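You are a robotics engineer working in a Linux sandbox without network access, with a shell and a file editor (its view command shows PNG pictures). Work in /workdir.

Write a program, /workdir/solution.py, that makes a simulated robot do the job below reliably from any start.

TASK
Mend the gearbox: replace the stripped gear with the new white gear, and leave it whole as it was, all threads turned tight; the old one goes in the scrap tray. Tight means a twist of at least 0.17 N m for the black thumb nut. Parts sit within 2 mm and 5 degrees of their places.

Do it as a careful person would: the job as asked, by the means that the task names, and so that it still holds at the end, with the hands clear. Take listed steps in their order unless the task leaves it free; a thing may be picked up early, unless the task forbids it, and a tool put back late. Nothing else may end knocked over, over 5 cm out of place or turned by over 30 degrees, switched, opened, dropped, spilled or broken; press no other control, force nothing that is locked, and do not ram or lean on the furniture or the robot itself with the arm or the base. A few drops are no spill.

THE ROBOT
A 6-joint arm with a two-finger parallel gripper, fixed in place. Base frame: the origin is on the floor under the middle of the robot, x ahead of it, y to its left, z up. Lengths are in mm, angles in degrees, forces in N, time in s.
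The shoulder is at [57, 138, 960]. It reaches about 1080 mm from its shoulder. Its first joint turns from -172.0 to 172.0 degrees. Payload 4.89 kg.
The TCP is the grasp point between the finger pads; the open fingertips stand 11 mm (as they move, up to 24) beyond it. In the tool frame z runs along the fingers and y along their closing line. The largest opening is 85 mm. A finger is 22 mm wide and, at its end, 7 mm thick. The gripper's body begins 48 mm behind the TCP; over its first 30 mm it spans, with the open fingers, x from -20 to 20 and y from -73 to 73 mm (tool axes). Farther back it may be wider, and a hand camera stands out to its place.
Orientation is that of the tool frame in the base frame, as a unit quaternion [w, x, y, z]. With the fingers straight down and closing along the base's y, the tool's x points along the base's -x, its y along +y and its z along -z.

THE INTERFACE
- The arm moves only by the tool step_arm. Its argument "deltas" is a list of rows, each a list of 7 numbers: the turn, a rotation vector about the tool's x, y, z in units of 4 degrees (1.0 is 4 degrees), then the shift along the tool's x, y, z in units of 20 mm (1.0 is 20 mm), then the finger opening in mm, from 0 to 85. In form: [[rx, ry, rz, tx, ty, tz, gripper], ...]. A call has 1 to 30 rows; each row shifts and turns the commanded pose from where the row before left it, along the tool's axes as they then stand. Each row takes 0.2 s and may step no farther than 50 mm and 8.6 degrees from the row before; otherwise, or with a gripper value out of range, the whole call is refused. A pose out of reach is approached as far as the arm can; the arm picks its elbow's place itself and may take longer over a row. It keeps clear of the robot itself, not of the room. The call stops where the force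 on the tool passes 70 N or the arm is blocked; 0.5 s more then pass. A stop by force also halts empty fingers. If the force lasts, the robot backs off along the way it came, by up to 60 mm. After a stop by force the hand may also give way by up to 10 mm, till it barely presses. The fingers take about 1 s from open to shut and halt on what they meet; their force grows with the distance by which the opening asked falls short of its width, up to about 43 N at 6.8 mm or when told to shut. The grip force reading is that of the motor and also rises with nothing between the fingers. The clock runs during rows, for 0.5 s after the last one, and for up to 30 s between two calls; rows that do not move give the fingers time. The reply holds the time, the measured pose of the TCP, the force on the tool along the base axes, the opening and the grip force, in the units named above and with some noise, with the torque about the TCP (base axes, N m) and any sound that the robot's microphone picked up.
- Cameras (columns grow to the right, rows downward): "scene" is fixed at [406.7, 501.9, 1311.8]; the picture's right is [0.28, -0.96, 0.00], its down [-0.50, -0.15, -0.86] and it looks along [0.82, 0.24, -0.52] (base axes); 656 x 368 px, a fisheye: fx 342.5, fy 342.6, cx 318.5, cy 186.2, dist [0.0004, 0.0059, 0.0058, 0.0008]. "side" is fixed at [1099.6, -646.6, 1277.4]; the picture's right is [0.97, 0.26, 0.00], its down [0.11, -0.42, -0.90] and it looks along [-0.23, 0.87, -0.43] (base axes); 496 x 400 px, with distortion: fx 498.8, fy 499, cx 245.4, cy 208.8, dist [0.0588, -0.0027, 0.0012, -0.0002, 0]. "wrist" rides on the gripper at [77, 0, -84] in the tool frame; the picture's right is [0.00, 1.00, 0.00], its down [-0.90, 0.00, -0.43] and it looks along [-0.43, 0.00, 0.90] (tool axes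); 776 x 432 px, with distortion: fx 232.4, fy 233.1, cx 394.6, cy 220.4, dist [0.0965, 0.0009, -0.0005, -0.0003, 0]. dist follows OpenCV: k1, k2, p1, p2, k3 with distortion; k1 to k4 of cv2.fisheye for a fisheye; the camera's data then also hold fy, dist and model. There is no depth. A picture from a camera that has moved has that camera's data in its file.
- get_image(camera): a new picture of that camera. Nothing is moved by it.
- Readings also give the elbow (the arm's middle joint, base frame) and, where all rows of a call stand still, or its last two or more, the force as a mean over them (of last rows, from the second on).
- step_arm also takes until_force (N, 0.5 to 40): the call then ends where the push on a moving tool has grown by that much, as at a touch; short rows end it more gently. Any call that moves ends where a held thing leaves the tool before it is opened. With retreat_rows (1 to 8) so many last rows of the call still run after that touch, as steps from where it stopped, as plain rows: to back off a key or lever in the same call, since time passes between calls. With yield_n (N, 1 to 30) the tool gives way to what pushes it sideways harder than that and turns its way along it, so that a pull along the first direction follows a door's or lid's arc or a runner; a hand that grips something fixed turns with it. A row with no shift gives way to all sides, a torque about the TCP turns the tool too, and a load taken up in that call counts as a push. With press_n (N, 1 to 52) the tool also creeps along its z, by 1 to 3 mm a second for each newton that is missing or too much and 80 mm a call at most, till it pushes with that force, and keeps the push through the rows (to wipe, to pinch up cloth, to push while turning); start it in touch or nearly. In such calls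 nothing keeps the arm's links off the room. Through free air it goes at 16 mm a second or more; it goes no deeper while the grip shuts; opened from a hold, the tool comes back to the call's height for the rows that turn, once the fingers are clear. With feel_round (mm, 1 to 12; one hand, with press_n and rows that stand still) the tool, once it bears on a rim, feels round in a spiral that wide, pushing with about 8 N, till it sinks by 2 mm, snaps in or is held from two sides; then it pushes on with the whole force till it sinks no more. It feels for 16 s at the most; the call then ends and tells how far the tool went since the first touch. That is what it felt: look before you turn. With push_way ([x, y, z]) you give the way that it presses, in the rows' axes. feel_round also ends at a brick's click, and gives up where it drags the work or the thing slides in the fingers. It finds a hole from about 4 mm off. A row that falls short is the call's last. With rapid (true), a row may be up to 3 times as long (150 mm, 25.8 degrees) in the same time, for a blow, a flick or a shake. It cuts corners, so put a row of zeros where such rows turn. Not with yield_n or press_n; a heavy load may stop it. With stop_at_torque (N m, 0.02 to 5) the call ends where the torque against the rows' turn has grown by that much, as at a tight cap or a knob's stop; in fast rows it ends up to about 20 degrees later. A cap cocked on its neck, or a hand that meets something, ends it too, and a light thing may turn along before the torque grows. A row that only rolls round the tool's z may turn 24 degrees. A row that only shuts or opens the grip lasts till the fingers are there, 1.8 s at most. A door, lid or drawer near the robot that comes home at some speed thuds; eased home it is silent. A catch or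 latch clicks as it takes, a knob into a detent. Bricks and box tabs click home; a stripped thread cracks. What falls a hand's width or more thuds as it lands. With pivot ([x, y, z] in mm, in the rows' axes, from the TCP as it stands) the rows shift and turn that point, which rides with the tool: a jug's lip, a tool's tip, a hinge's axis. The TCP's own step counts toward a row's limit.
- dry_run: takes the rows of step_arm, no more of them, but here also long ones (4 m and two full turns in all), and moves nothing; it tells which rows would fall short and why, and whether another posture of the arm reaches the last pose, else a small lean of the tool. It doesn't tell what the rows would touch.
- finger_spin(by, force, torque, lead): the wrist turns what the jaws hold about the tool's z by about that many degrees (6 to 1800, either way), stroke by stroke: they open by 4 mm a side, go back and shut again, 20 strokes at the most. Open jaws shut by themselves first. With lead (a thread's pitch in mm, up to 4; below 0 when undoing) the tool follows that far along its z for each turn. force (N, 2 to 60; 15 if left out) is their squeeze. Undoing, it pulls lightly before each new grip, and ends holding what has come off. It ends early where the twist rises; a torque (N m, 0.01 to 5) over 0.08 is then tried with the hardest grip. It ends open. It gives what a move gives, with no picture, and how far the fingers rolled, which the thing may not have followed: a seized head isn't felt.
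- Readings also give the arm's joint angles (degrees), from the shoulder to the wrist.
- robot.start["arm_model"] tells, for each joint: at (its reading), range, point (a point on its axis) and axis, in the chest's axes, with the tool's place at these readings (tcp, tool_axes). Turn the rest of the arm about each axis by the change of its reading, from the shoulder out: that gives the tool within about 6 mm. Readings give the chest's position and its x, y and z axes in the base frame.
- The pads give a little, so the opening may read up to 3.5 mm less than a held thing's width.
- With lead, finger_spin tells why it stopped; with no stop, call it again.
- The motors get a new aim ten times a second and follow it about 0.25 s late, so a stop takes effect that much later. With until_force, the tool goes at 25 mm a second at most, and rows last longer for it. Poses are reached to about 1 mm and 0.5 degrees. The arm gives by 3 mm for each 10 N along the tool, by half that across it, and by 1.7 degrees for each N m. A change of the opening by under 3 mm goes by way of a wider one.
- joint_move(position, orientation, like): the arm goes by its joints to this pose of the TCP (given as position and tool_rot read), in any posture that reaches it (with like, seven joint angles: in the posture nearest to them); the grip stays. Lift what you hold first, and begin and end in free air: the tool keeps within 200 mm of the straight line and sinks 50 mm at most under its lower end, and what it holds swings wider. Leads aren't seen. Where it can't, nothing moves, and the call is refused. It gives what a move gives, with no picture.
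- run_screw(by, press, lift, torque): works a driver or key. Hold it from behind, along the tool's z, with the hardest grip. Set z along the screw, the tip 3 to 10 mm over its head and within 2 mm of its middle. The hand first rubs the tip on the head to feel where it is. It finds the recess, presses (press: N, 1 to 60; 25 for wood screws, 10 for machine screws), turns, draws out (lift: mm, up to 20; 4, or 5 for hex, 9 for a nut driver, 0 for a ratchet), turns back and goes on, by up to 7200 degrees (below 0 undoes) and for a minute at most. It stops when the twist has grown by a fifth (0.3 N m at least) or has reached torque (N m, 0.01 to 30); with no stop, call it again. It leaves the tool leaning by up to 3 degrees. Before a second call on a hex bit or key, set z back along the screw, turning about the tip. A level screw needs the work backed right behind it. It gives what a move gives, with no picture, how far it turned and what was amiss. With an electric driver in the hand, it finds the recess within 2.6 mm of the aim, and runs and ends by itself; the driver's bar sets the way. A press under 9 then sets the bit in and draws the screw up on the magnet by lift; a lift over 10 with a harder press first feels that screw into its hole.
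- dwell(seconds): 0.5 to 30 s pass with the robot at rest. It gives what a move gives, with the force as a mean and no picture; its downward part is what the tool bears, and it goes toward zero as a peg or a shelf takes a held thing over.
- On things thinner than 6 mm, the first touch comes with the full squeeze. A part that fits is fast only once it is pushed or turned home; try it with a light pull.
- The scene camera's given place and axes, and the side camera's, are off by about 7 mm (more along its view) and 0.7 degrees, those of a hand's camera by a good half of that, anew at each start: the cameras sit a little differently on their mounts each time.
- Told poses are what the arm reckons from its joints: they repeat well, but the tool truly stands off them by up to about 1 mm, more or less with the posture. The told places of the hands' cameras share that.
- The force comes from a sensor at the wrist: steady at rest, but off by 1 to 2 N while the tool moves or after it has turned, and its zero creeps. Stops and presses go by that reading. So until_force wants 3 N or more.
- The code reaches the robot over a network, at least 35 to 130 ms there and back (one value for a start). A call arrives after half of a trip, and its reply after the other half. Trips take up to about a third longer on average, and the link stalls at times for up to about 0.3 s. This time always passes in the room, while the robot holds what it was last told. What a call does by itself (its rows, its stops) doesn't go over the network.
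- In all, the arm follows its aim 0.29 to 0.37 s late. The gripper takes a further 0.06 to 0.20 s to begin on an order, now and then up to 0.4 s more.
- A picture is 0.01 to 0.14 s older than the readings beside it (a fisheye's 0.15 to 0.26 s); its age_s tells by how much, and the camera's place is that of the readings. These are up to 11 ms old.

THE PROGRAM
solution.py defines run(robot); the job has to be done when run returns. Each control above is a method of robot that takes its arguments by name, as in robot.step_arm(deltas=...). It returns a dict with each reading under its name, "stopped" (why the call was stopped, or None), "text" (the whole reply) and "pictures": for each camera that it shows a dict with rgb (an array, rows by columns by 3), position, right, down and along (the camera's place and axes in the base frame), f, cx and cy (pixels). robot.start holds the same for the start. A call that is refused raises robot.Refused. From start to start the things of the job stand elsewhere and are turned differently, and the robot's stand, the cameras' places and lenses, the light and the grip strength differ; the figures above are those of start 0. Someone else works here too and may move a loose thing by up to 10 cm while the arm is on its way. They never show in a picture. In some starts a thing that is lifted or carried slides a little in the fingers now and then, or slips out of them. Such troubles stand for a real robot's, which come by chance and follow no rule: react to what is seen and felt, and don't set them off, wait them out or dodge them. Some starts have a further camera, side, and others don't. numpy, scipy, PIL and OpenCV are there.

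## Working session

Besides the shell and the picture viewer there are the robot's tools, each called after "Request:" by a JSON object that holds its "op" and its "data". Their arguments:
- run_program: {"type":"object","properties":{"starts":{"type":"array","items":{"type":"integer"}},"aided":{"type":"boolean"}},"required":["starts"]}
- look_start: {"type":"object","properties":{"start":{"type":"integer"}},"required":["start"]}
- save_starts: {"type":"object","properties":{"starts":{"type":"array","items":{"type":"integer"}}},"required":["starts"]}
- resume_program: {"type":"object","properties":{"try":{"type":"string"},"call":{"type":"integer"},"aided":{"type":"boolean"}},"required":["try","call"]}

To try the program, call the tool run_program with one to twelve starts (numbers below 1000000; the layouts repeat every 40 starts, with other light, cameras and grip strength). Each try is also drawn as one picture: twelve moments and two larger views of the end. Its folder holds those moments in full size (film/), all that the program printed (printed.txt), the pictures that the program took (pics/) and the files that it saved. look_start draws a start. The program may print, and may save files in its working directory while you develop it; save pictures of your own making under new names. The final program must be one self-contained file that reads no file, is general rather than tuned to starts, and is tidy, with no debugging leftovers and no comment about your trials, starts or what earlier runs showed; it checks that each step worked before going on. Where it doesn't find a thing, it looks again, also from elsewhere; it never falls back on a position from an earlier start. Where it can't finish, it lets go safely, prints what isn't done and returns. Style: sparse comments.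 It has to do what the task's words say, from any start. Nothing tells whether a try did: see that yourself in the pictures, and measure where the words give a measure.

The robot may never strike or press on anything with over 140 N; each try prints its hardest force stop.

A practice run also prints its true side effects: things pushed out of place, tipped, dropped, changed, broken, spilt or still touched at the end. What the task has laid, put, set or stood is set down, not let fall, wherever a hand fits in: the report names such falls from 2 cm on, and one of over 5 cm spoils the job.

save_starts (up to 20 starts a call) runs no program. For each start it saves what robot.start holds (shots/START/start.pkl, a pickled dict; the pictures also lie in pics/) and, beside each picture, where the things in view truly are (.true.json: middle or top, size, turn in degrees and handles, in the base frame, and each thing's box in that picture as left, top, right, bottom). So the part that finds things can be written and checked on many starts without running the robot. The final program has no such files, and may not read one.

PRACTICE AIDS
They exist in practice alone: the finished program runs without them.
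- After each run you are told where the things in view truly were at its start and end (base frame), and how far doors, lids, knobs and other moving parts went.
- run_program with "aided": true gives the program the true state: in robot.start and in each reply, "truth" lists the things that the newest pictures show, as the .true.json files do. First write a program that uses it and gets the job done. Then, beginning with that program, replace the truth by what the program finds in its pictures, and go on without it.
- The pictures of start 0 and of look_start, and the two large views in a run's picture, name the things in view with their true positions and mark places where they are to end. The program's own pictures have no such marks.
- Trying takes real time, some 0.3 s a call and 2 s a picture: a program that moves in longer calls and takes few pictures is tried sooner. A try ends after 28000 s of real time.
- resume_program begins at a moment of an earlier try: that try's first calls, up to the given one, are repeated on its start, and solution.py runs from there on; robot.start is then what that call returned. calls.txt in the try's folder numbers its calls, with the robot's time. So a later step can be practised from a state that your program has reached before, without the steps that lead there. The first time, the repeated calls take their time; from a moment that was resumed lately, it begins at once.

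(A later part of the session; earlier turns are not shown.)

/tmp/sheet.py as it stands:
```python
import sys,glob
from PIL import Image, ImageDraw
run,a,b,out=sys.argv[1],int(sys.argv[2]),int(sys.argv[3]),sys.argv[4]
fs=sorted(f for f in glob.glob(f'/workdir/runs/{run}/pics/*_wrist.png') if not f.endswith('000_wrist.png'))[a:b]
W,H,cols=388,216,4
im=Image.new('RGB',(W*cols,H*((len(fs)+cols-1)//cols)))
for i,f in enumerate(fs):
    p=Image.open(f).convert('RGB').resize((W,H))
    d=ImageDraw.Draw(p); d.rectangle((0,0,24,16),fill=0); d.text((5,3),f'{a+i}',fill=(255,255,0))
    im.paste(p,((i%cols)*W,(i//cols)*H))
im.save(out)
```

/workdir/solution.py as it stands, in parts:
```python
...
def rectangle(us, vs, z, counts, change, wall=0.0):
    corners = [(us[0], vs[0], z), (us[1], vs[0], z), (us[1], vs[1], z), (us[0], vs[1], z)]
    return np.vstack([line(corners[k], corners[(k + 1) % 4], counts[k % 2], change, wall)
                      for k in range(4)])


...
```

Request:
{"op": "run_program", "data": {"starts": [135,160,161,162,163,164,165,166,167,168,169,170]}}

```text
start 135: the program ran to its end; ended at 897 s after 527 calls; force stops 0; side effects: none; picture: runs/058_start135/film.png
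truly, at the start (base frame, mm): gearbox frame middle [712.0, 549.0, 788.0], turned -24.0 degrees; gearbox cover middle [712.0, 549.0, 824.0], turned -24.0 degrees; white gear middle [492.0, 664.0, 768.0], turned 89.0 degrees; blue gear middle [722.0, 544.0, 805.0], turned -24.0 degrees; green gear middle [754.0, 531.0, 809.0], turned -24.0 degrees; black thumb nut middle [634.0, 583.0, 826.0], turned -24.0 degrees; black thumb nut middle [790.0, 515.0, 826.0], turned -24.0 degrees; stripped gear middle [691.0, 560.0, 801.0], turned -24.0 degrees; tray scrap top [728.0, 283.0, 754.0], turned -41.0 degrees; spares tray middle [443.0, 666.0, 754.0], turned -59.0 degrees; scrap tray middle [728.0, 283.0, 760.0], turned -41.0 degrees
truly, at the end (base frame, mm): gearbox frame middle [712.0, 549.0, 788.0], turned -24.0 degrees; gearbox cover middle [712.0, 549.0, 824.0], turned -24.0 degrees; white gear middle [691.0, 558.0, 801.0], turned -24.0 degrees; blue gear middle [722.0, 544.0, 805.0], turned -24.0 degrees; green gear middle [753.0, 530.0, 809.0], turned -143.0 degrees; black thumb nut middle [634.0, 583.0, 826.0], turned 117.0 degrees; black thumb nut middle [789.0, 515.0, 826.0], turned 92.0 degrees; stripped gear middle [726.0, 281.0, 768.0], turned 120.0 degrees; tray scrap top [728.0, 283.0, 754.0], turned -41.0 degrees; white rook middle [772.0, 636.0, 770.0], turned -16.0 degrees; white knight middle [783.0, 625.0, 770.0], turned 59.0 degrees; white bishop middle [794.0, 615.0, 771.0], turned -16.0 degrees; white queen middle [804.0, 604.0, 772.0], turned -33.0 degrees; white pawn middle [782.0, 648.0, 768.0], turned -52.0 degrees; white pawn middle [794.0, 637.0, 768.0], turned -46.0 degrees; white king middle [816.0, 593.0, 773.0], turned -45.0 degrees
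truly, parts that move: carton lid turns from 0 (shut) to 150 (open) degrees: -0 at the start, -0 to -0 on the way, -0 at the end; clock start and pause key slides from 0 (shut) to 2 (open) mm: -0 at the start, -0 to -0 on the way, -0 at the end; clock lever turns from -4 (shut) to 4 (open) degrees: 3.5 at the start, 3.5 to 3.5 on the way, 3.5 at the end

start 160: the program ran to its end; ended at 948 s after 543 calls; force stops 0; side effects: none; picture: runs/058_start160/film.png
truly, at the start (base frame, mm): gearbox frame middle [763.0, 435.0, 788.0], turned -74.0 degrees; gearbox cover middle [763.0, 435.0, 824.0], turned -74.0 degrees; white gear middle [633.0, 661.0, 768.0], turned -3.0 degrees; blue gear middle [766.0, 424.0, 805.0], turned -74.0 degrees; green gear middle [775.0, 391.0, 809.0], turned -74.0 degrees; black thumb nut middle [739.0, 517.0, 826.0], turned -74.0 degrees; black thumb nut middle [786.0, 353.0, 826.0], turned -74.0 degrees; stripped gear middle [758.0, 458.0, 801.0], turned -74.0 degrees; tray scrap top [899.0, 287.0, 754.0], turned -52.0 degrees
truly, at the end (base frame, mm): gearbox frame middle [762.0, 435.0, 788.0], turned -74.0 degrees; gearbox cover middle [762.0, 436.0, 824.0], turned -74.0 degrees; white gear middle [756.0, 458.0, 801.0], turned -74.0 degrees; blue gear middle [765.0, 425.0, 805.0], turned -74.0 degrees; green gear middle [775.0, 392.0, 809.0], turned -58.0 degrees; black thumb nut middle [738.0, 517.0, 826.0], turned 45.0 degrees; black thumb nut middle [786.0, 354.0, 826.0], turned 68.0 degrees; stripped gear middle [898.0, 286.0, 768.0], turned 90.0 degrees; tray scrap top [899.0, 287.0, 754.0], turned -52.0 degrees; scrap tray middle [899.0, 287.0, 760.0], turned -52.0 degrees; white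 queen middle [946.0, 604.0, 772.0], turned -33.0 degrees; white king middle [957.0, 593.0, 773.0], turned -45.0 degrees; white bishop middle [935.0, 615.0, 771.0], turned -16.0 degrees; white bishop middle [968.0, 582.0, 771.0], turned -19.0 degrees; white knight middle [924.0, 625.0, 770.0], turned 59.0 degrees; white knight middle [979.0, 571.0, 770.0], turned 49.0 degrees
truly, parts that move: carton lid turns from 0 (shut) to 150 (open) degrees: -0 at the start, -0 to -0 on the way, -0 at the end; far chessboard half turns from 180 (shut) to 0 (open) degrees: -0 at the start, -0 to -0 on the way, -0 at the end

start 161: the program ran to its end; ended at 893 s after 530 calls; force stops 0; side effects: none; picture: runs/058_start161/film.png
truly, at the start (base frame, mm): gearbox frame middle [619.0, 412.0, 788.0], turned -70.0 degrees; gearbox cover middle [619.0, 412.0, 824.0], turned -70.0 degrees; white gear middle [518.0, 615.0, 768.0], turned 33.0 degrees; blue gear middle [623.0, 401.0, 805.0], turned -70.0 degrees; green gear middle [635.0, 369.0, 809.0], turned -70.0 degrees; black thumb nut middle [590.0, 491.0, 826.0], turned -70.0 degrees; black thumb nut middle [649.0, 332.0, 826.0], turned -70.0 degrees; stripped gear middle [613.0, 434.0, 801.0], turned -70.0 degrees; tray scrap top [789.0, 280.0, 754.0], turned -44.0 degrees
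truly, at the end (base frame, mm): gearbox frame middle [621.0, 413.0, 788.0], turned -69.0 degrees; gearbox cover middle [621.0, 413.0, 824.0], turned -69.0 degrees; white gear middle [613.0, 435.0, 801.0], turned -70.0 degrees; blue gear middle [625.0, 403.0, 805.0], turned -69.0 degrees; green gear middle [637.0, 370.0, 809.0], turned -116.0 degrees; black thumb nut middle [591.0, 493.0, 826.0], turned 120.0 degrees; black thumb nut middle [651.0, 334.0, 826.0], turned -139.0 degrees; stripped gear middle [786.0, 283.0, 768.0], turned 75.0 degrees; tray scrap top [789.0, 280.0, 754.0], turned -44.0 degrees; scrap tray middle [789.0, 280.0, 760.0], turned -44.0 degrees; white king middle [816.0, 593.0, 773.0], turned -45.0 degrees; white queen middle [804.0, 604.0, 772.0], turned -33.0 degrees; white bishop middle [827.0, 582.0, 771.0], turned -19.0 degrees; white knight middle [838.0, 571.0, 770.0], turned 49.0 degrees; white rook middle [848.0, 560.0, 770.0], turned -53.0 degrees; white bishop middle [794.0, 615.0, 771.0], turned -16.0 degrees
truly, parts that move: carton lid turns from 0 (shut) to 150 (open) degrees: -0 at the start, -0 to -0 on the way, -0 at the end; clock start and pause key slides from 0 (shut) to 2 (open) mm: -0 at the start, -0 to -0 on the way, -0 at the end; clock lever turns from -4 (shut) to 4 (open) degrees: 3.5 at the start, 3.5 to 3.5 on the way, 3.5 at the end; far chessboard half turns from 180 (shut) to 0 (open) degrees: -0 at the start, -0 to -0 on the way, -0 at the end

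start 162: the program ran to its end; ended at 880 s after 515 calls; force stops 0; side effects: none; picture: runs/058_start162/film.png
truly, at the start (base frame, mm): gearbox frame middle [771.0, 470.0, 788.0], turned -61.0 degrees; gearbox cover middle [771.0, 470.0, 824.0], turned -61.0 degrees; white gear middle [591.0, 590.0, 768.0], turned 117.0 degrees; blue gear middle [776.0, 461.0, 805.0], turned -61.0 degrees; green gear middle [793.0, 430.0, 809.0], turned -61.0 degrees; black thumb nut middle [730.0, 545.0, 826.0], turned -61.0 degrees; black thumb nut middle [811.0, 396.0, 826.0], turned -61.0 degrees; stripped gear middle [761.0, 492.0, 801.0], turned -61.0 degrees; tray scrap top [774.0, 222.0, 754.0], turned -47.0 degrees; scrap tray middle [774.0, 222.0, 760.0], turned -47.0 degrees
truly, at the end (base frame, mm): gearbox frame middle [770.0, 471.0, 788.0], turned -61.0 degrees; gearbox cover middle [771.0, 471.0, 824.0], turned -61.0 degrees; white gear middle [759.0, 491.0, 801.0], turned 119.0 degrees; blue gear middle [776.0, 461.0, 805.0], turned -62.0 degrees; green gear middle [792.0, 431.0, 809.0], turned -77.0 degrees; black thumb nut middle [730.0, 545.0, 826.0], turned 118.0 degrees; black thumb nut middle [811.0, 396.0, 826.0], turned 73.0 degrees; stripped gear middle [777.0, 222.0, 768.0], turned -90.0 degrees; tray scrap top [774.0, 222.0, 754.0], turned -47.0 degrees; white knight middle [853.0, 554.0, 770.0], turned 59.0 degrees; white queen middle [875.0, 534.0, 772.0], turned -33.0 degrees; white bishop middle [864.0, 544.0, 771.0], turned -16.0 degrees; white rook middle [843.0, 566.0, 770.0], turned -16.0 degrees; white king middle [886.0, 522.0, 773.0], turned -45.0 degrees; white bishop middle [897.0, 511.0, 771.0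], turned -19.0 degrees; white pawn middle [876.0, 556.0, 768.0], turned -19.0 degrees
truly, parts that move: carton lid turns from 0 (shut) to 150 (open) degrees: -0 at the start, -0 to -0 on the way, -0 at the end

start 163: the program ran to its end; ended at 919 s after 538 calls; force stops 0; side effects: none; picture: runs/058_start163/film.png
truly, at the start (base frame, mm): gearbox frame middle [748.0, 445.0, 788.0], turned -44.0 degrees; gearbox cover middle [748.0, 445.0, 824.0], turned -44.0 degrees; white gear middle [567.0, 540.0, 768.0], turned 28.0 degrees; blue gear middle [756.0, 437.0, 805.0], turned -44.0 degrees; green gear middle [781.0, 413.0, 809.0], turned -44.0 degrees; black thumb nut middle [687.0, 504.0, 826.0], turned -44.0 degrees; black thumb nut middle [809.0, 386.0, 826.0], turned -44.0 degrees; stripped gear middle [733.0, 463.0, 801.0], turned -44.0 degrees; tray scrap top [837.0, 199.0, 754.0], turned -43.0 degrees; spares tray middle [530.0, 510.0, 754.0], turned -45.0 degrees
truly, at the end (base frame, mm): gearbox frame middle [748.0, 445.0, 788.0], turned -44.0 degrees; gearbox cover middle [748.0, 444.0, 824.0], turned -44.0 degrees; white gear middle [732.0, 461.0, 801.0], turned -42.0 degrees; blue gear middle [756.0, 437.0, 805.0], turned -33.0 degrees; green gear middle [781.0, 413.0, 809.0], turned -62.0 degrees; black thumb nut middle [687.0, 504.0, 826.0], turned 91.0 degrees; black thumb nut middle [809.0, 385.0, 826.0], turned -51.0 degrees; stripped gear middle [835.0, 197.0, 768.0], turned 105.0 degrees; tray scrap top [837.0, 199.0, 754.0], turned -43.0 degrees; white knight middle [853.0, 554.0, 770.0], turned 59.0 degrees; white rook middle [843.0, 565.0, 770.0], turned -16.0 degrees; white bishop middle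 [865.0, 544.0, 771.0], turned -16.0 degrees; white queen middle [875.0, 533.0, 772.0], turned -33.0 degrees; white king middle [886.0, 522.0, 773.0], turned -45.0 degrees; white bishop middle [897.0, 511.0, 771.0], turned -19.0 degrees; white pawn middle [865.0, 566.0, 768.0], turned -46.0 degrees
truly, parts that move: carton lid turns from 0 (shut) to 150 (open) degrees: -0 at the start, -0 to -0 on the way, -0 at the end; clock start and pause key slides from 0 (shut) to 2 (open) mm: -0 at the start, -0 to -0 on the way, -0 at the end; clock lever turns from -4 (shut) to 4 (open) degrees: 3.5 at the start, 3.5 to 3.5 on the way, 3.5 at the end

start 164: the program ran to its end; ended at 884 s after 509 calls; force stops 0; side effects: none; picture: runs/058_start164/film.png
truly, at the start (base frame, mm): gearbox frame middle [670.0, 457.0, 788.0], turned -26.0 degrees; gearbox cover middle [670.0, 457.0, 824.0], turned -26.0 degrees; white gear middle [612.0, 331.0, 764.0], turned 83.0 degrees; blue gear middle [680.0, 452.0, 805.0], turned -26.0 degrees; green gear middle [711.0, 437.0, 809.0], turned -26.0 degrees; black thumb nut middle [594.0, 494.0, 826.0], turned -26.0 degrees; black thumb nut middle [747.0, 419.0, 826.0], turned -26.0 degrees; stripped gear middle [650.0, 469.0, 801.0], turned -26.0 degrees; tray scrap top [792.0, 281.0, 754.0], turned -39.0 degrees; scrap tray middle [792.0, 281.0, 760.0], turned -39.0 degrees
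truly, at the end (base frame, mm): gearbox frame middle [670.0, 456.0, 788.0], turned -27.0 degrees; gearbox cover middle [670.0, 456.0, 824.0], turned -27.0 degrees; white gear middle [650.0, 467.0, 801.0], turned -100.0 degrees; blue gear middle [680.0, 451.0, 805.0], turned -25.0 degrees; green gear middle [711.0, 436.0, 809.0], turned -27.0 degrees; black thumb nut middle [594.0, 495.0, 826.0], turned 99.0 degrees; black thumb nut middle [746.0, 418.0, 826.0], turned 128.0 degrees; stripped gear middle [790.0, 280.0, 768.0], turned 90.0 degrees; tray scrap top [792.0, 281.0, 754.0], turned -39.0 degrees; white rook middle [772.0, 566.0, 770.0], turned -16.0 degrees; white knight middle [783.0, 554.0, 770.0], turned 59.0 degrees; white bishop middle [794.0, 544.0, 771.0], turned -16.0 degrees; white queen middle [804.0, 534.0, 772.0], turned -33.0 degrees; white pawn middle [782.0, 577.0, 768.0], turned -52.0 degrees; white king middle [815.0, 522.0, 773.0], turned -45.0 degrees; white pawn middle [794.0, 566.0, 768.0], turned -46.0 degrees
truly, parts that move: carton lid turns from 0 (shut) to 150 (open) degrees: -0 at the start, -0 to -0 on the way, -0 at the end; far chessboard half turns from 180 (shut) to 0 (open) degrees: -0 at the start, -0 to -0 on the way, -0 at the end

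start 165: the program ran to its end; ended at 918 s after 513 calls; force stops 0; side effects: none; picture: runs/058_start165/film.png
truly, at the start (base frame, mm): gearbox frame middle [740.0, 361.0, 788.0], turned -66.0 degrees; gearbox cover middle [740.0, 361.0, 824.0], turned -66.0 degrees; white gear middle [760.0, 530.0, 764.0], turned -85.0 degrees; blue gear middle [745.0, 350.0, 805.0], turned -66.0 degrees; green gear middle [758.0, 319.0, 809.0], turned -66.0 degrees; black thumb nut middle [706.0, 438.0, 826.0], turned -66.0 degrees; black thumb nut middle [774.0, 283.0, 826.0], turned -66.0 degrees; stripped gear middle [733.0, 383.0, 801.0], turned -66.0 degrees; tray scrap top [920.0, 263.0, 754.0], turned -32.0 degrees
truly, at the end (base frame, mm): gearbox frame middle [740.0, 361.0, 788.0], turned -66.0 degrees; gearbox cover middle [740.0, 360.0, 824.0], turned -66.0 degrees; white gear middle [731.0, 382.0, 801.0], turned -174.0 degrees; blue gear middle [745.0, 350.0, 805.0], turned -22.0 degrees; green gear middle [758.0, 319.0, 809.0], turned -54.0 degrees; black thumb nut middle [706.0, 438.0, 826.0], turned 106.0 degrees; black thumb nut middle [774.0, 283.0, 826.0], turned 107.0 degrees; stripped gear middle [917.0, 260.0, 768.0], turned 75.0 degrees; tray scrap top [920.0, 263.0, 754.0], turned -32.0 degrees; scrap tray middle [920.0, 263.0, 760.0], turned -32.0 degrees; white queen middle [946.0, 533.0, 772.0], turned -33.0 degrees; white knight middle [924.0, 554.0, 770.0], turned 59.0 degrees; white bishop middle [935.0, 544.0, 771.0], turned -16.0 degrees; white king middle [957.0, 522.0, 773.0], turned -45.0 degrees; white rook middle [914.0, 565.0, 770.0], turned -16.0 degrees; white bishop middle [968.0, 511.0, 771.0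], turned -19.0 degrees
truly, parts that move: carton lid turns from 0 (shut) to 150 (open) degrees: -0 at the start, -0 to -0 on the way, -0 at the end; far chessboard half turns from 180 (shut) to 0 (open) degrees: -0 at the start, -0 to -0 on the way, -0 at the end; clock lever turns from -4 (shut) to 4 (open) degrees: 3.5 at the start, 3.5 to 3.5 on the way, 3.5 at the end

start 166: the program ran to its end; ended at 905 s after 509 calls; force stops 0; side effects: none; picture: runs/058_start166/film.png
truly, at the start (base frame, mm): gearbox frame middle [689.0, 399.0, 788.0], turned -101.0 degrees; gearbox cover middle [689.0, 399.0, 824.0], turned -101.0 degrees; white gear middle [548.0, 594.0, 768.0], turned 126.0 degrees; blue gear middle [686.0, 388.0, 805.0], turned -101.0 degrees; green gear middle [680.0, 354.0, 809.0], turned -101.0 degrees; black thumb nut middle [705.0, 482.0, 826.0], turned -101.0 degrees; black thumb nut middle [672.0, 316.0, 826.0], turned -101.0 degrees; stripped gear middle [695.0, 421.0, 801.0], turned -101.0 degrees; tray scrap top [806.0, 252.0, 754.0], turned 19.0 degrees; spares tray middle [560.0, 567.0, 754.0], turned -61.0 degrees
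truly, at the end (base frame, mm): gearbox frame middle [688.0, 399.0, 788.0], turned -101.0 degrees; gearbox cover middle [688.0, 398.0, 824.0], turned -101.0 degrees; white gear middle [692.0, 422.0, 801.0], turned 79.0 degrees; blue gear middle [686.0, 388.0, 805.0], turned 79.0 degrees; green gear middle [679.0, 354.0, 809.0], turned -85.0 degrees; black thumb nut middle [704.0, 482.0, 826.0], turned 45.0 degrees; black thumb nut middle [672.0, 315.0, 826.0], turned -169.0 degrees; stripped gear middle [805.0, 250.0, 768.0], turned 90.0 degrees; tray scrap top [806.0, 252.0, 754.0], turned 19.0 degrees; scrap tray middle [806.0, 252.0, 760.0], turned 19.0 degrees; white queen middle [875.0, 533.0, 772.0], turned -33.0 degrees; white knight middle [853.0, 554.0, 770.0], turned 59.0 degrees; white king middle [886.0, 522.0, 773.0], turned -45.0 degrees; white bishop middle [865.0, 544.0, 771.0], turned -16.0 degrees; white rook middle [843.0, 565.0, 770.0], turned -16.0 degrees; white bishop middle [897.0, 511.0, 771.0], turned -19.0 degrees
truly, parts that move: carton lid turns from 0 (shut) to 150 (open) degrees: -0 at the start, -0 to -0 on the way, -0 at the end

start 167: the program ran to its end; ended at 934 s after 574 calls; force stops 0; side effects: none; picture: runs/058_start167/film.png
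truly, at the start (base frame, mm): gearbox frame middle [730.0, 503.0, 788.0], turned -46.0 degrees; gearbox cover middle [730.0, 503.0, 824.0], turned -46.0 degrees; white gear middle [555.0, 659.0, 768.0], turned 139.0 degrees; blue gear middle [738.0, 495.0, 805.0], turned -46.0 degrees; green gear middle [762.0, 470.0, 809.0], turned -46.0 degrees; black thumb nut middle [671.0, 564.0, 826.0], turned -46.0 degrees; black thumb nut middle [789.0, 442.0, 826.0], turned -46.0 degrees; stripped gear middle [715.0, 521.0, 801.0], turned -46.0 degrees; tray scrap top [894.0, 364.0, 754.0], turned -15.0 degrees
truly, at the end (base frame, mm): gearbox frame middle [731.0, 503.0, 788.0], turned -46.0 degrees; gearbox cover middle [731.0, 503.0, 824.0], turned -46.0 degrees; white gear middle [714.0, 520.0, 801.0], turned 135.0 degrees; blue gear middle [738.0, 495.0, 805.0], turned -48.0 degrees; green gear middle [762.0, 470.0, 809.0], turned -61.0 degrees; black thumb nut middle [671.0, 564.0, 826.0], turned 92.0 degrees; black thumb nut middle [790.0, 442.0, 826.0], turned 98.0 degrees; stripped gear middle [886.0, 360.0, 768.0], turned 150.0 degrees; tray scrap top [894.0, 364.0, 754.0], turned -15.0 degrees; white knight middle [889.0, 660.0, 770.0], turned 59.0 degrees; white rook middle [878.0, 671.0, 770.0], turned -16.0 degrees; white bishop middle [900.0, 650.0, 771.0], turned -16.0 degrees; white queen middle [911.0, 639.0, 772.0], turned -33.0 degrees; white king middle [922.0, 628.0, 773.0], turned -45.0 degrees; white bishop middle [933.0, 617.0, 771.0], turned -19.0 degrees; white knight middle [944.0, 606.0, 770.0], turned 49.0 degrees
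truly, parts that move: carton lid turns from 0 (shut) to 150 (open) degrees: -0 at the start, -0 to -0 on the way, -0 at the end; clock lever turns from -4 (shut) to 4 (open) degrees: 3.5 at the start, 3.5 to 3.5 on the way, 3.5 at the end

start 168: the program ran to its end; ended at 938 s after 563 calls; force stops 0; side effects: none; picture: runs/058_start168/film.png
truly, at the start (base frame, mm): gearbox frame middle [740.0, 540.0, 788.0], turned -51.0 degrees; gearbox cover middle [740.0, 540.0, 824.0], turned -51.0 degrees; white gear middle [512.0, 767.0, 768.0], turned -117.0 degrees; blue gear middle [747.0, 531.0, 805.0], turned -51.0 degrees; green gear middle [768.0, 505.0, 809.0], turned -51.0 degrees; black thumb nut middle [686.0, 606.0, 826.0], turned -51.0 degrees; black thumb nut middle [793.0, 474.0, 826.0], turned -51.0 degrees; stripped gear middle [726.0, 559.0, 801.0], turned -51.0 degrees; tray scrap top [819.0, 353.0, 754.0], turned -40.0 degrees; spares tray middle [515.0, 714.0, 754.0], turned -47.0 degrees
truly, at the end (base frame, mm): gearbox frame middle [739.0, 540.0, 788.0], turned -51.0 degrees; gearbox cover middle [739.0, 540.0, 824.0], turned -51.0 degrees; white gear middle [725.0, 558.0, 801.0], turned -157.0 degrees; blue gear middle [746.0, 532.0, 805.0], turned 22.0 degrees; green gear middle [768.0, 505.0, 809.0], turned -52.0 degrees; black thumb nut middle [686.0, 607.0, 826.0], turned 69.0 degrees; black thumb nut middle [793.0, 474.0, 826.0], turned 69.0 degrees; stripped gear middle [820.0, 355.0, 768.0], turned -15.0 degrees; tray scrap top [819.0, 353.0, 754.0], turned -40.0 degrees; white queen middle [875.0, 675.0, 772.0], turned -33.0 degrees; white king middle [886.0, 664.0, 773.0], turned -45.0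 degrees; white bishop middle [864.0, 686.0, 771.0], turned -16.0 degrees; white knight middle [853.0, 696.0, 770.0], turned 59.0 degrees; white bishop middle [897.0, 653.0, 771.0], turned -19.0 degrees; white rook middle [843.0, 707.0, 770.0], turned -16.0 degrees; white knight middle [908.0, 642.0, 770.0], turned 49.0 degrees
truly, parts that move: clock lever turns from -4 (shut) to 4 (open) degrees: 3.5 at the start, 3.5 to 3.5 on the way, 3.5 at the end; carton lid turns from 0 (shut) to 150 (open) degrees: -0 at the start, -0 to -0 on the way, -0 at the end

start 169: the program ran to its end; ended at 896 s after 516 calls; force stops 0; side effects: none; picture: runs/058_start169/film.png
truly, at the start (base frame, mm): gearbox frame middle [627.0, 447.0, 788.0], turned -43.0 degrees; gearbox cover middle [627.0, 447.0, 824.0], turned -43.0 degrees; white gear middle [422.0, 681.0, 768.0], turned -146.0 degrees; blue gear middle [635.0, 439.0, 805.0], turned -43.0 degrees; green gear middle [660.0, 416.0, 809.0], turned -43.0 degrees; black thumb nut middle [565.0, 505.0, 826.0], turned -43.0 degrees; black thumb nut middle [689.0, 389.0, 826.0], turned -43.0 degrees; stripped gear middle [611.0, 464.0, 801.0], turned -43.0 degrees; tray scrap top [697.0, 242.0, 754.0], turned -42.0 degrees; scrap tray middle [697.0, 242.0, 760.0], turned -42.0 degrees
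truly, at the end (base frame, mm): gearbox frame middle [627.0, 446.0, 788.0], turned -43.0 degrees; gearbox cover middle [628.0, 446.0, 824.0], turned -43.0 degrees; white gear middle [610.0, 462.0, 801.0], turned 138.0 degrees; blue gear middle [636.0, 438.0, 805.0], turned -42.0 degrees; green gear middle [661.0, 415.0, 809.0], turned -43.0 degrees; black thumb nut middle [565.0, 504.0, 826.0], turned 78.0 degrees; black thumb nut middle [690.0, 388.0, 826.0], turned 84.0 degrees; stripped gear middle [699.0, 245.0, 768.0], turned -30.0 degrees; tray scrap top [697.0, 243.0, 754.0], turned -42.0 degrees; white queen middle [769.0, 569.0, 772.0], turned -33.0 degrees; white knight middle [747.0, 589.0, 770.0], turned 59.0 degrees; white bishop middle [759.0, 579.0, 771.0], turned -16.0 degrees; white rook middle [737.0, 601.0, 770.0], turned -16.0 degrees; white king middle [780.0, 557.0, 773.0], turned -45.0 degrees; white bishop middle [791.0, 546.0, 771.0], turned -19.0 degrees; white knight middle [802.0, 535.0, 770.0], turned 49.0 degrees
truly, parts that move: carton lid turns from 0 (shut) to 150 (open) degrees: -0 at the start, -0 to -0 on the way, -0 at the end; clock start and pause key slides from 0 (shut) to 2 (open) mm: -0 at the start, -0 to -0 on the way, -0 at the end; clock lever turns from -4 (shut) to 4 (open) degrees: 3.5 at the start, 3.5 to 3.5 on the way, 3.5 at the end

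start 170: the program ran to its end; ended at 908 s after 541 calls; force stops 0; side effects: none; picture: runs/058_start170/film.png
truly, at the start (base frame, mm): gearbox frame middle [717.0, 414.0, 788.0], turned -5.0 degrees; gearbox cover middle [717.0, 414.0, 824.0], turned -5.0 degrees; white gear middle [496.0, 557.0, 768.0], turned -93.0 degrees; blue gear middle [728.0, 413.0, 805.0], turned -5.0 degrees; green gear middle [762.0, 410.0, 809.0], turned -5.0 degrees; black thumb nut middle [632.0, 422.0, 826.0], turned -5.0 degrees; black thumb nut middle [801.0, 406.0, 826.0], turned -5.0 degrees; stripped gear middle [694.0, 418.0, 801.0], turned -5.0 degrees; tray scrap top [825.0, 213.0, 754.0], turned -47.0 degrees; scrap tray middle [825.0, 213.0, 760.0], turned -47.0 degrees
truly, at the end (base frame, mm): gearbox frame middle [717.0, 413.0, 788.0], turned -5.0 degrees; gearbox cover middle [717.0, 414.0, 824.0], turned -5.0 degrees; white gear middle [694.0, 415.0, 801.0], turned 68.0 degrees; blue gear middle [729.0, 412.0, 805.0], turned -7.0 degrees; green gear middle [763.0, 409.0, 809.0], turned -34.0 degrees; black thumb nut middle [633.0, 421.0, 826.0], turned 120.0 degrees; black thumb nut middle [802.0, 405.0, 826.0], turned 113.0 degrees; stripped gear middle [825.0, 215.0, 768.0], turned -15.0 degrees; tray scrap top [825.0, 213.0, 754.0], turned -47.0 degrees; white rook middle [843.0, 565.0, 770.0], turned -16.0 degrees; white knight middle [853.0, 554.0, 770.0], turned 59.0 degrees; white bishop middle [865.0, 544.0, 771.0], turned -16.0 degrees; white queen middle [875.0, 533.0, 772.0], turned -33.0 degrees; white king middle [886.0, 522.0, 773.0], turned -45.0 degrees; white pawn middle [853.0, 577.0, 768.0], turned -52.0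 degrees; white pawn middle [865.0, 566.0, 768.0], turned -46.0 degrees
truly, parts that move: carton lid turns from 0 (shut) to 150 (open) degrees: -0 at the start, -0 to -0 on the way, -0 at the end
```

```bash
cd /workdir; cmp solution.py final_candidate_5.py && echo same; for d in runs/058_*; do echo -n "$d [$(grep -c get_image $d/calls.txt)] printed='$(cat $d/printed.txt)': "; awk '{ if ($4=="get_image"){printf "%d ", n; n=0} else n++ }' $d/calls.txt; echo; done
python - <<'E'
import glob
from PIL import Image, ImageDraw
runs=sorted(glob.glob('runs/054_*')+glob.glob('runs/058_*'))
W,H=388,216
im=Image.new('RGB',(W*4,H*6))
for i,r in enumerate(runs):
    f=sorted(glob.glob(r+'/pics/*_wrist.png'))[-1]
    p=Image.open(f).convert('RGB').resize((W,H))
    d=ImageDraw.Draw(p); d.rectangle((0,0,28,16),fill=0); d.text((5,3),r[-3:],fill=(255,255,0))
    im.paste(p,((i%4)*W,(i//4)*H))
im.save('/tmp/ends.png')
E
```

```text
same
runs/058_start135 [65] printed='': 1 1 1 1 1 1 1 1 2 1 1 1 2 1 54 1 56 1 14 1 16 1 16 1 10 6 1 7 7 2 1 12 1 7 7 2 1 12 1 7 7 2 1 11 1 4 7 2 1 7 1 7 5 2 1 58 1 7 7 2 1 62 1 1 1 
runs/058_start160 [65] printed='': 1 1 1 1 1 1 2 1 1 2 1 1 2 1 52 1 56 1 14 1 16 1 16 1 6 6 1 6 3 2 1 7 1 7 4 2 1 25 1 7 7 2 1 11 1 7 3 2 1 11 1 7 7 2 1 68 1 7 7 2 1 68 1 1 1 
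runs/058_start161 [65] printed='': 1 1 1 1 1 1 2 1 1 2 1 1 2 1 49 1 55 1 12 1 16 1 15 1 7 6 1 5 7 2 1 18 1 4 2 2 1 20 1 2 2 2 1 11 1 7 7 2 1 11 1 7 7 2 1 66 1 7 7 2 1 65 1 1 1 
runs/058_start162 [65] printed='': 1 1 1 1 1 1 1 1 2 1 1 1 2 1 50 1 55 1 16 1 12 1 13 1 11 6 1 3 3 2 1 8 1 7 7 2 1 12 1 7 7 2 1 11 1 2 7 2 1 11 1 7 4 2 1 64 1 7 7 2 1 64 1 1 1 
runs/058_start163 [71] printed='': 1 1 1 1 1 1 1 1 2 1 1 1 2 1 50 1 52 1 16 1 13 1 13 1 6 6 1 7 7 2 1 8 1 3 2 2 1 18 1 7 9 2 4 7 5 7 7 2 1 6 1 6 7 2 1 6 1 7 3 2 2 64 1 5 2 2 1 62 1 1 1 
runs/058_start164 [65] printed='': 1 1 1 1 1 1 1 1 2 1 1 1 2 1 56 1 56 1 16 1 16 1 16 1 6 6 1 7 7 2 1 12 1 2 3 2 1 9 1 2 2 2 1 11 1 7 7 2 1 11 1 6 2 2 1 65 1 4 2 2 1 64 1 1 1 
runs/058_start165 [65] printed='': 1 1 1 1 1 1 1 1 2 1 1 1 2 1 51 1 55 1 16 1 13 1 16 1 10 6 1 6 2 2 1 12 1 7 7 2 1 12 1 2 4 2 1 11 1 6 7 2 1 11 1 7 7 2 1 60 1 5 7 2 1 59 1 1 1 
runs/058_start166 [65] printed='': 1 1 1 1 1 1 2 1 1 2 1 1 2 1 50 1 55 1 16 1 12 1 14 1 6 6 1 7 2 2 1 12 1 7 4 2 1 12 1 7 7 2 1 11 1 7 7 2 1 7 1 7 4 2 1 61 1 4 2 2 1 67 1 1 1 
runs/058_start167 [65] printed='': 1 1 1 1 1 1 1 1 2 1 1 1 2 1 55 1 57 1 15 1 16 1 16 1 8 6 1 7 7 2 1 12 1 6 7 2 1 7 1 7 6 2 1 9 1 7 7 2 1 11 1 4 7 2 1 82 1 7 7 2 1 87 1 1 1 
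runs/058_start168 [71] printed='': 1 1 1 1 1 1 1 1 2 1 1 1 2 1 54 1 56 1 16 1 14 1 16 1 6 6 1 6 2 2 1 10 1 6 3 1 7 7 7 7 7 2 1 12 1 7 7 2 1 8 1 6 7 2 1 7 1 7 7 2 1 68 1 7 7 2 1 62 1 1 1 
runs/058_start169 [65] printed='': 1 1 1 1 1 1 1 1 2 1 1 1 2 1 55 1 54 1 13 1 16 1 16 1 7 6 1 3 7 2 1 12 1 2 7 2 1 12 1 7 6 2 1 11 1 7 5 2 1 11 1 7 3 2 1 59 1 7 3 2 1 66 1 1 1 
runs/058_start170 [71] printed='': 1 1 1 1 1 1 1 1 2 1 1 1 2 1 54 1 54 1 12 1 1 16 1 11 1 16 1 7 6 1 7 3 1 7 7 2 1 12 1 2 2 2 1 9 1 7 7 2 1 11 1 7 7 2 1 7 1 2 7 2 1 59 1 7 7 2 1 65 1 1 1 
```

View /tmp/ends.png

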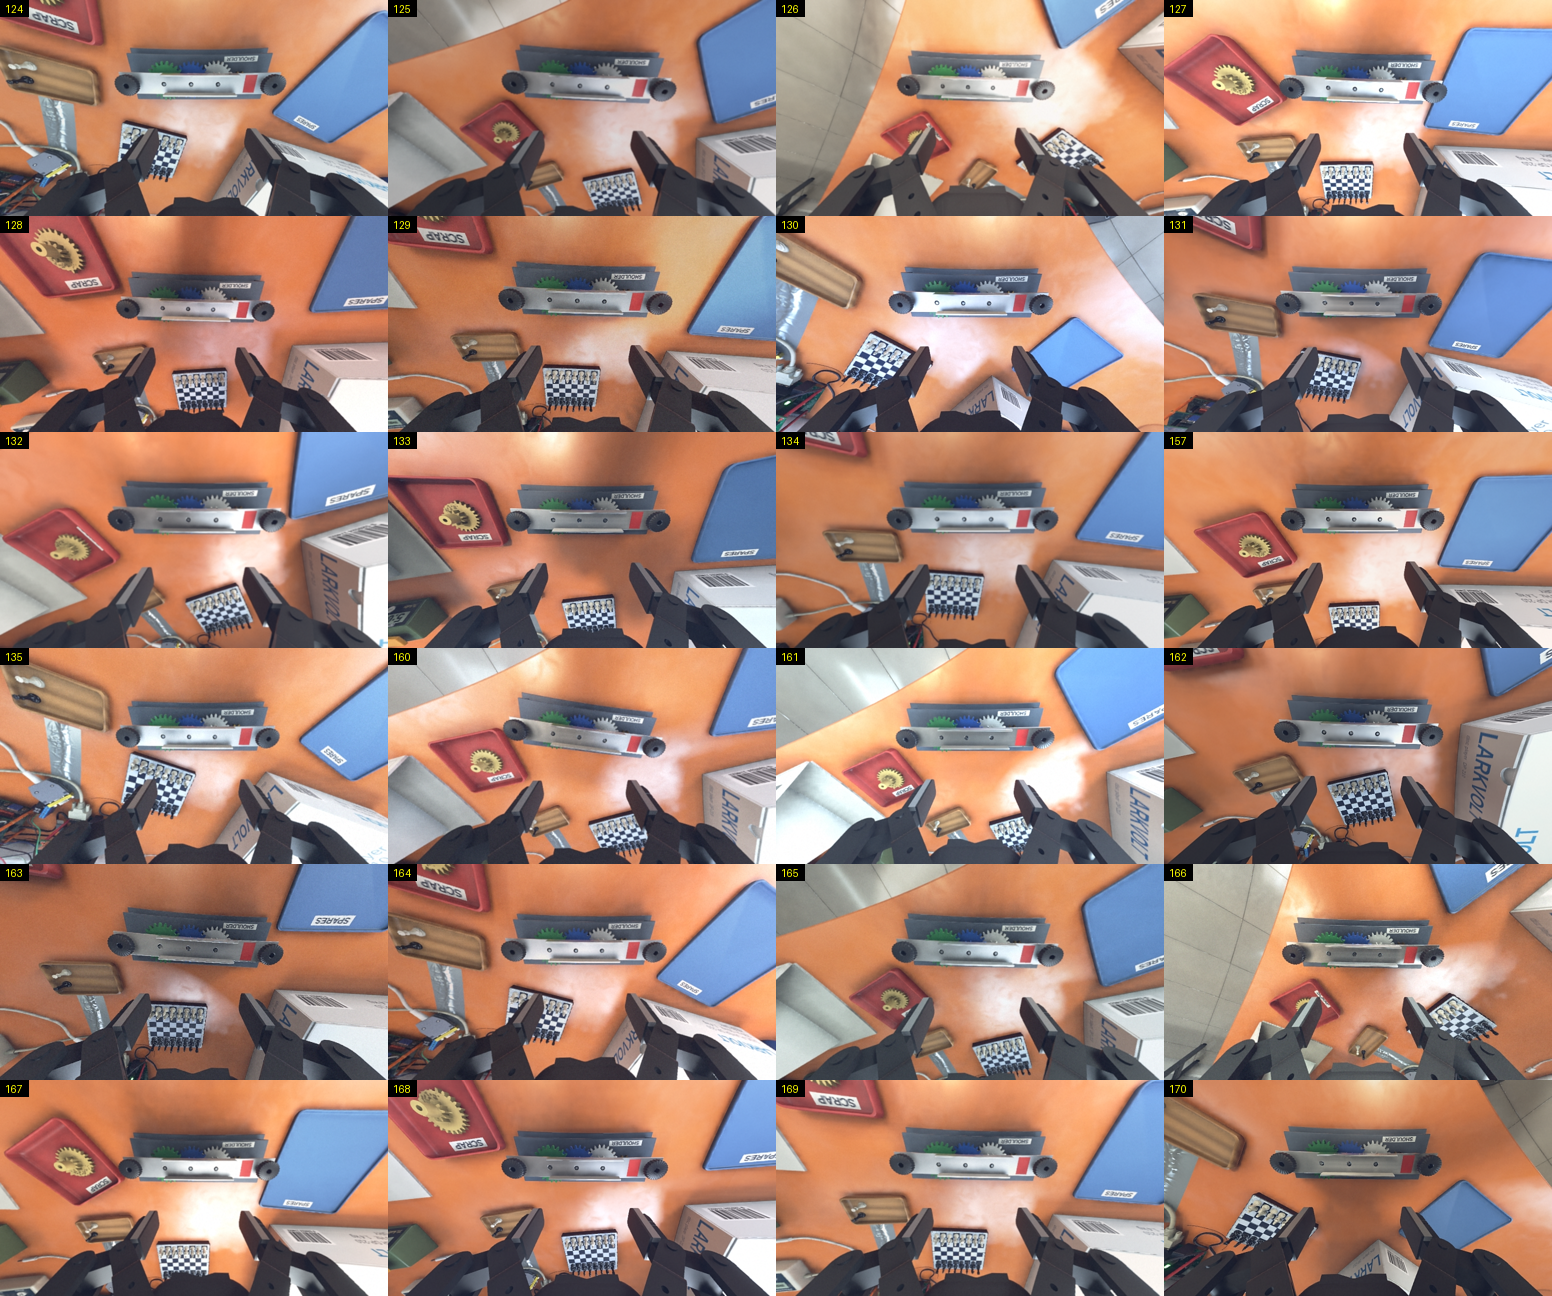

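```bash
cd /workdir && python /tmp/sheet.py 058_start163 38 50 /tmp/a.png; python /tmp/sheet.py 058_start168 32 40 /tmp/b.png; python /tmp/sheet.py 058_start170 16 20 /tmp/c.png; python /tmp/sheet.py 058_start170 29 33 /tmp/d.png; python - <<'E'
from PIL import Image
ims=[Image.open(f'/tmp/{k}.png') for k in 'abcd']
im=Image.new('RGB',(ims[0].width,sum(i.height+8 for i in ims)),(255,255,255)); y=0
for i in ims: im.paste(i,(0,y)); y+=i.height+8
im.save('/tmp/rec.png')
E
for r in 054_start125 058_start170 058_start169; do echo == $r; awk '{ d=$2-t; t=$2; if ($4=="get_image") {k++; if (k>=18 && k<=21) printf "\n[pic %d] ", k-1} else if (k>=18 && k<=21) printf "%.1f ", d }' runs/$r/calls.txt; echo; done; echo == 163; awk '{ d=$2-t; t=$2; if ($4=="get_image") {k++; if (k>=39 && k<=48) printf "\n[pic %d] ", k-1} else if (k>=39 && k<=48) printf "%.1f ", d }' runs/058_start163/calls.txt
```

```text
== 054_start125

[pic 17] 1.4 1.1 1.2 1.1 1.1 1.2 2.1 1.6 1.3 1.0 1.6 1.1 2.4 
[pic 18] 1.4 
[pic 19] 2.4 
[pic 20] 1.4 1.1 1.2 1.1 1.2 1.1 2.0 1.5 1.3 1.2 3.6 5.0 2.7 1.2 1.8 3.9 
== 058_start170

[pic 17] 1.4 1.1 1.1 1.1 1.1 1.1 2.1 1.5 1.5 1.5 1.1 2.3 
[pic 18] 1.4 
[pic 19] 2.4 
[pic 20] 1.3 1.1 1.1 1.1 1.1 1.1 1.9 1.5 1.3 1.1 2.1 4.9 2.8 1.3 1.7 2.1 
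== 058_start169

[pic 17] 1.3 1.2 1.1 2.0 1.5 1.4 1.2 2.1 4.9 2.5 1.3 1.8 2.7 
[pic 18] 2.4 
[pic 19] 1.6 1.2 1.1 1.2 1.2 1.1 2.0 1.3 2.2 1.1 2.5 4.7 2.8 1.1 1.8 2.7 
[pic 20] 2.4 
== 163

[pic 38] 1.8 3.7 1.2 1.1 1.1 1.1 1.2 
[pic 39] 1.1 1.2 1.1 1.1 1.1 1.5 1.6 1.5 1.8 
[pic 40] 1.8 3.7 
[pic 41] 1.9 1.6 1.5 1.8 
[pic 42] 1.8 3.7 1.1 1.2 1.1 1.2 1.1 
[pic 43] 1.1 2.2 1.2 1.7 1.7 
[pic 44] 1.8 3.7 1.2 1.1 1.1 1.1 1.2 
[pic 45] 1.2 1.1 1.1 1.1 1.2 1.9 1.5 
[pic 46] 1.8 2.7 
[pic 47] 2.3 
```

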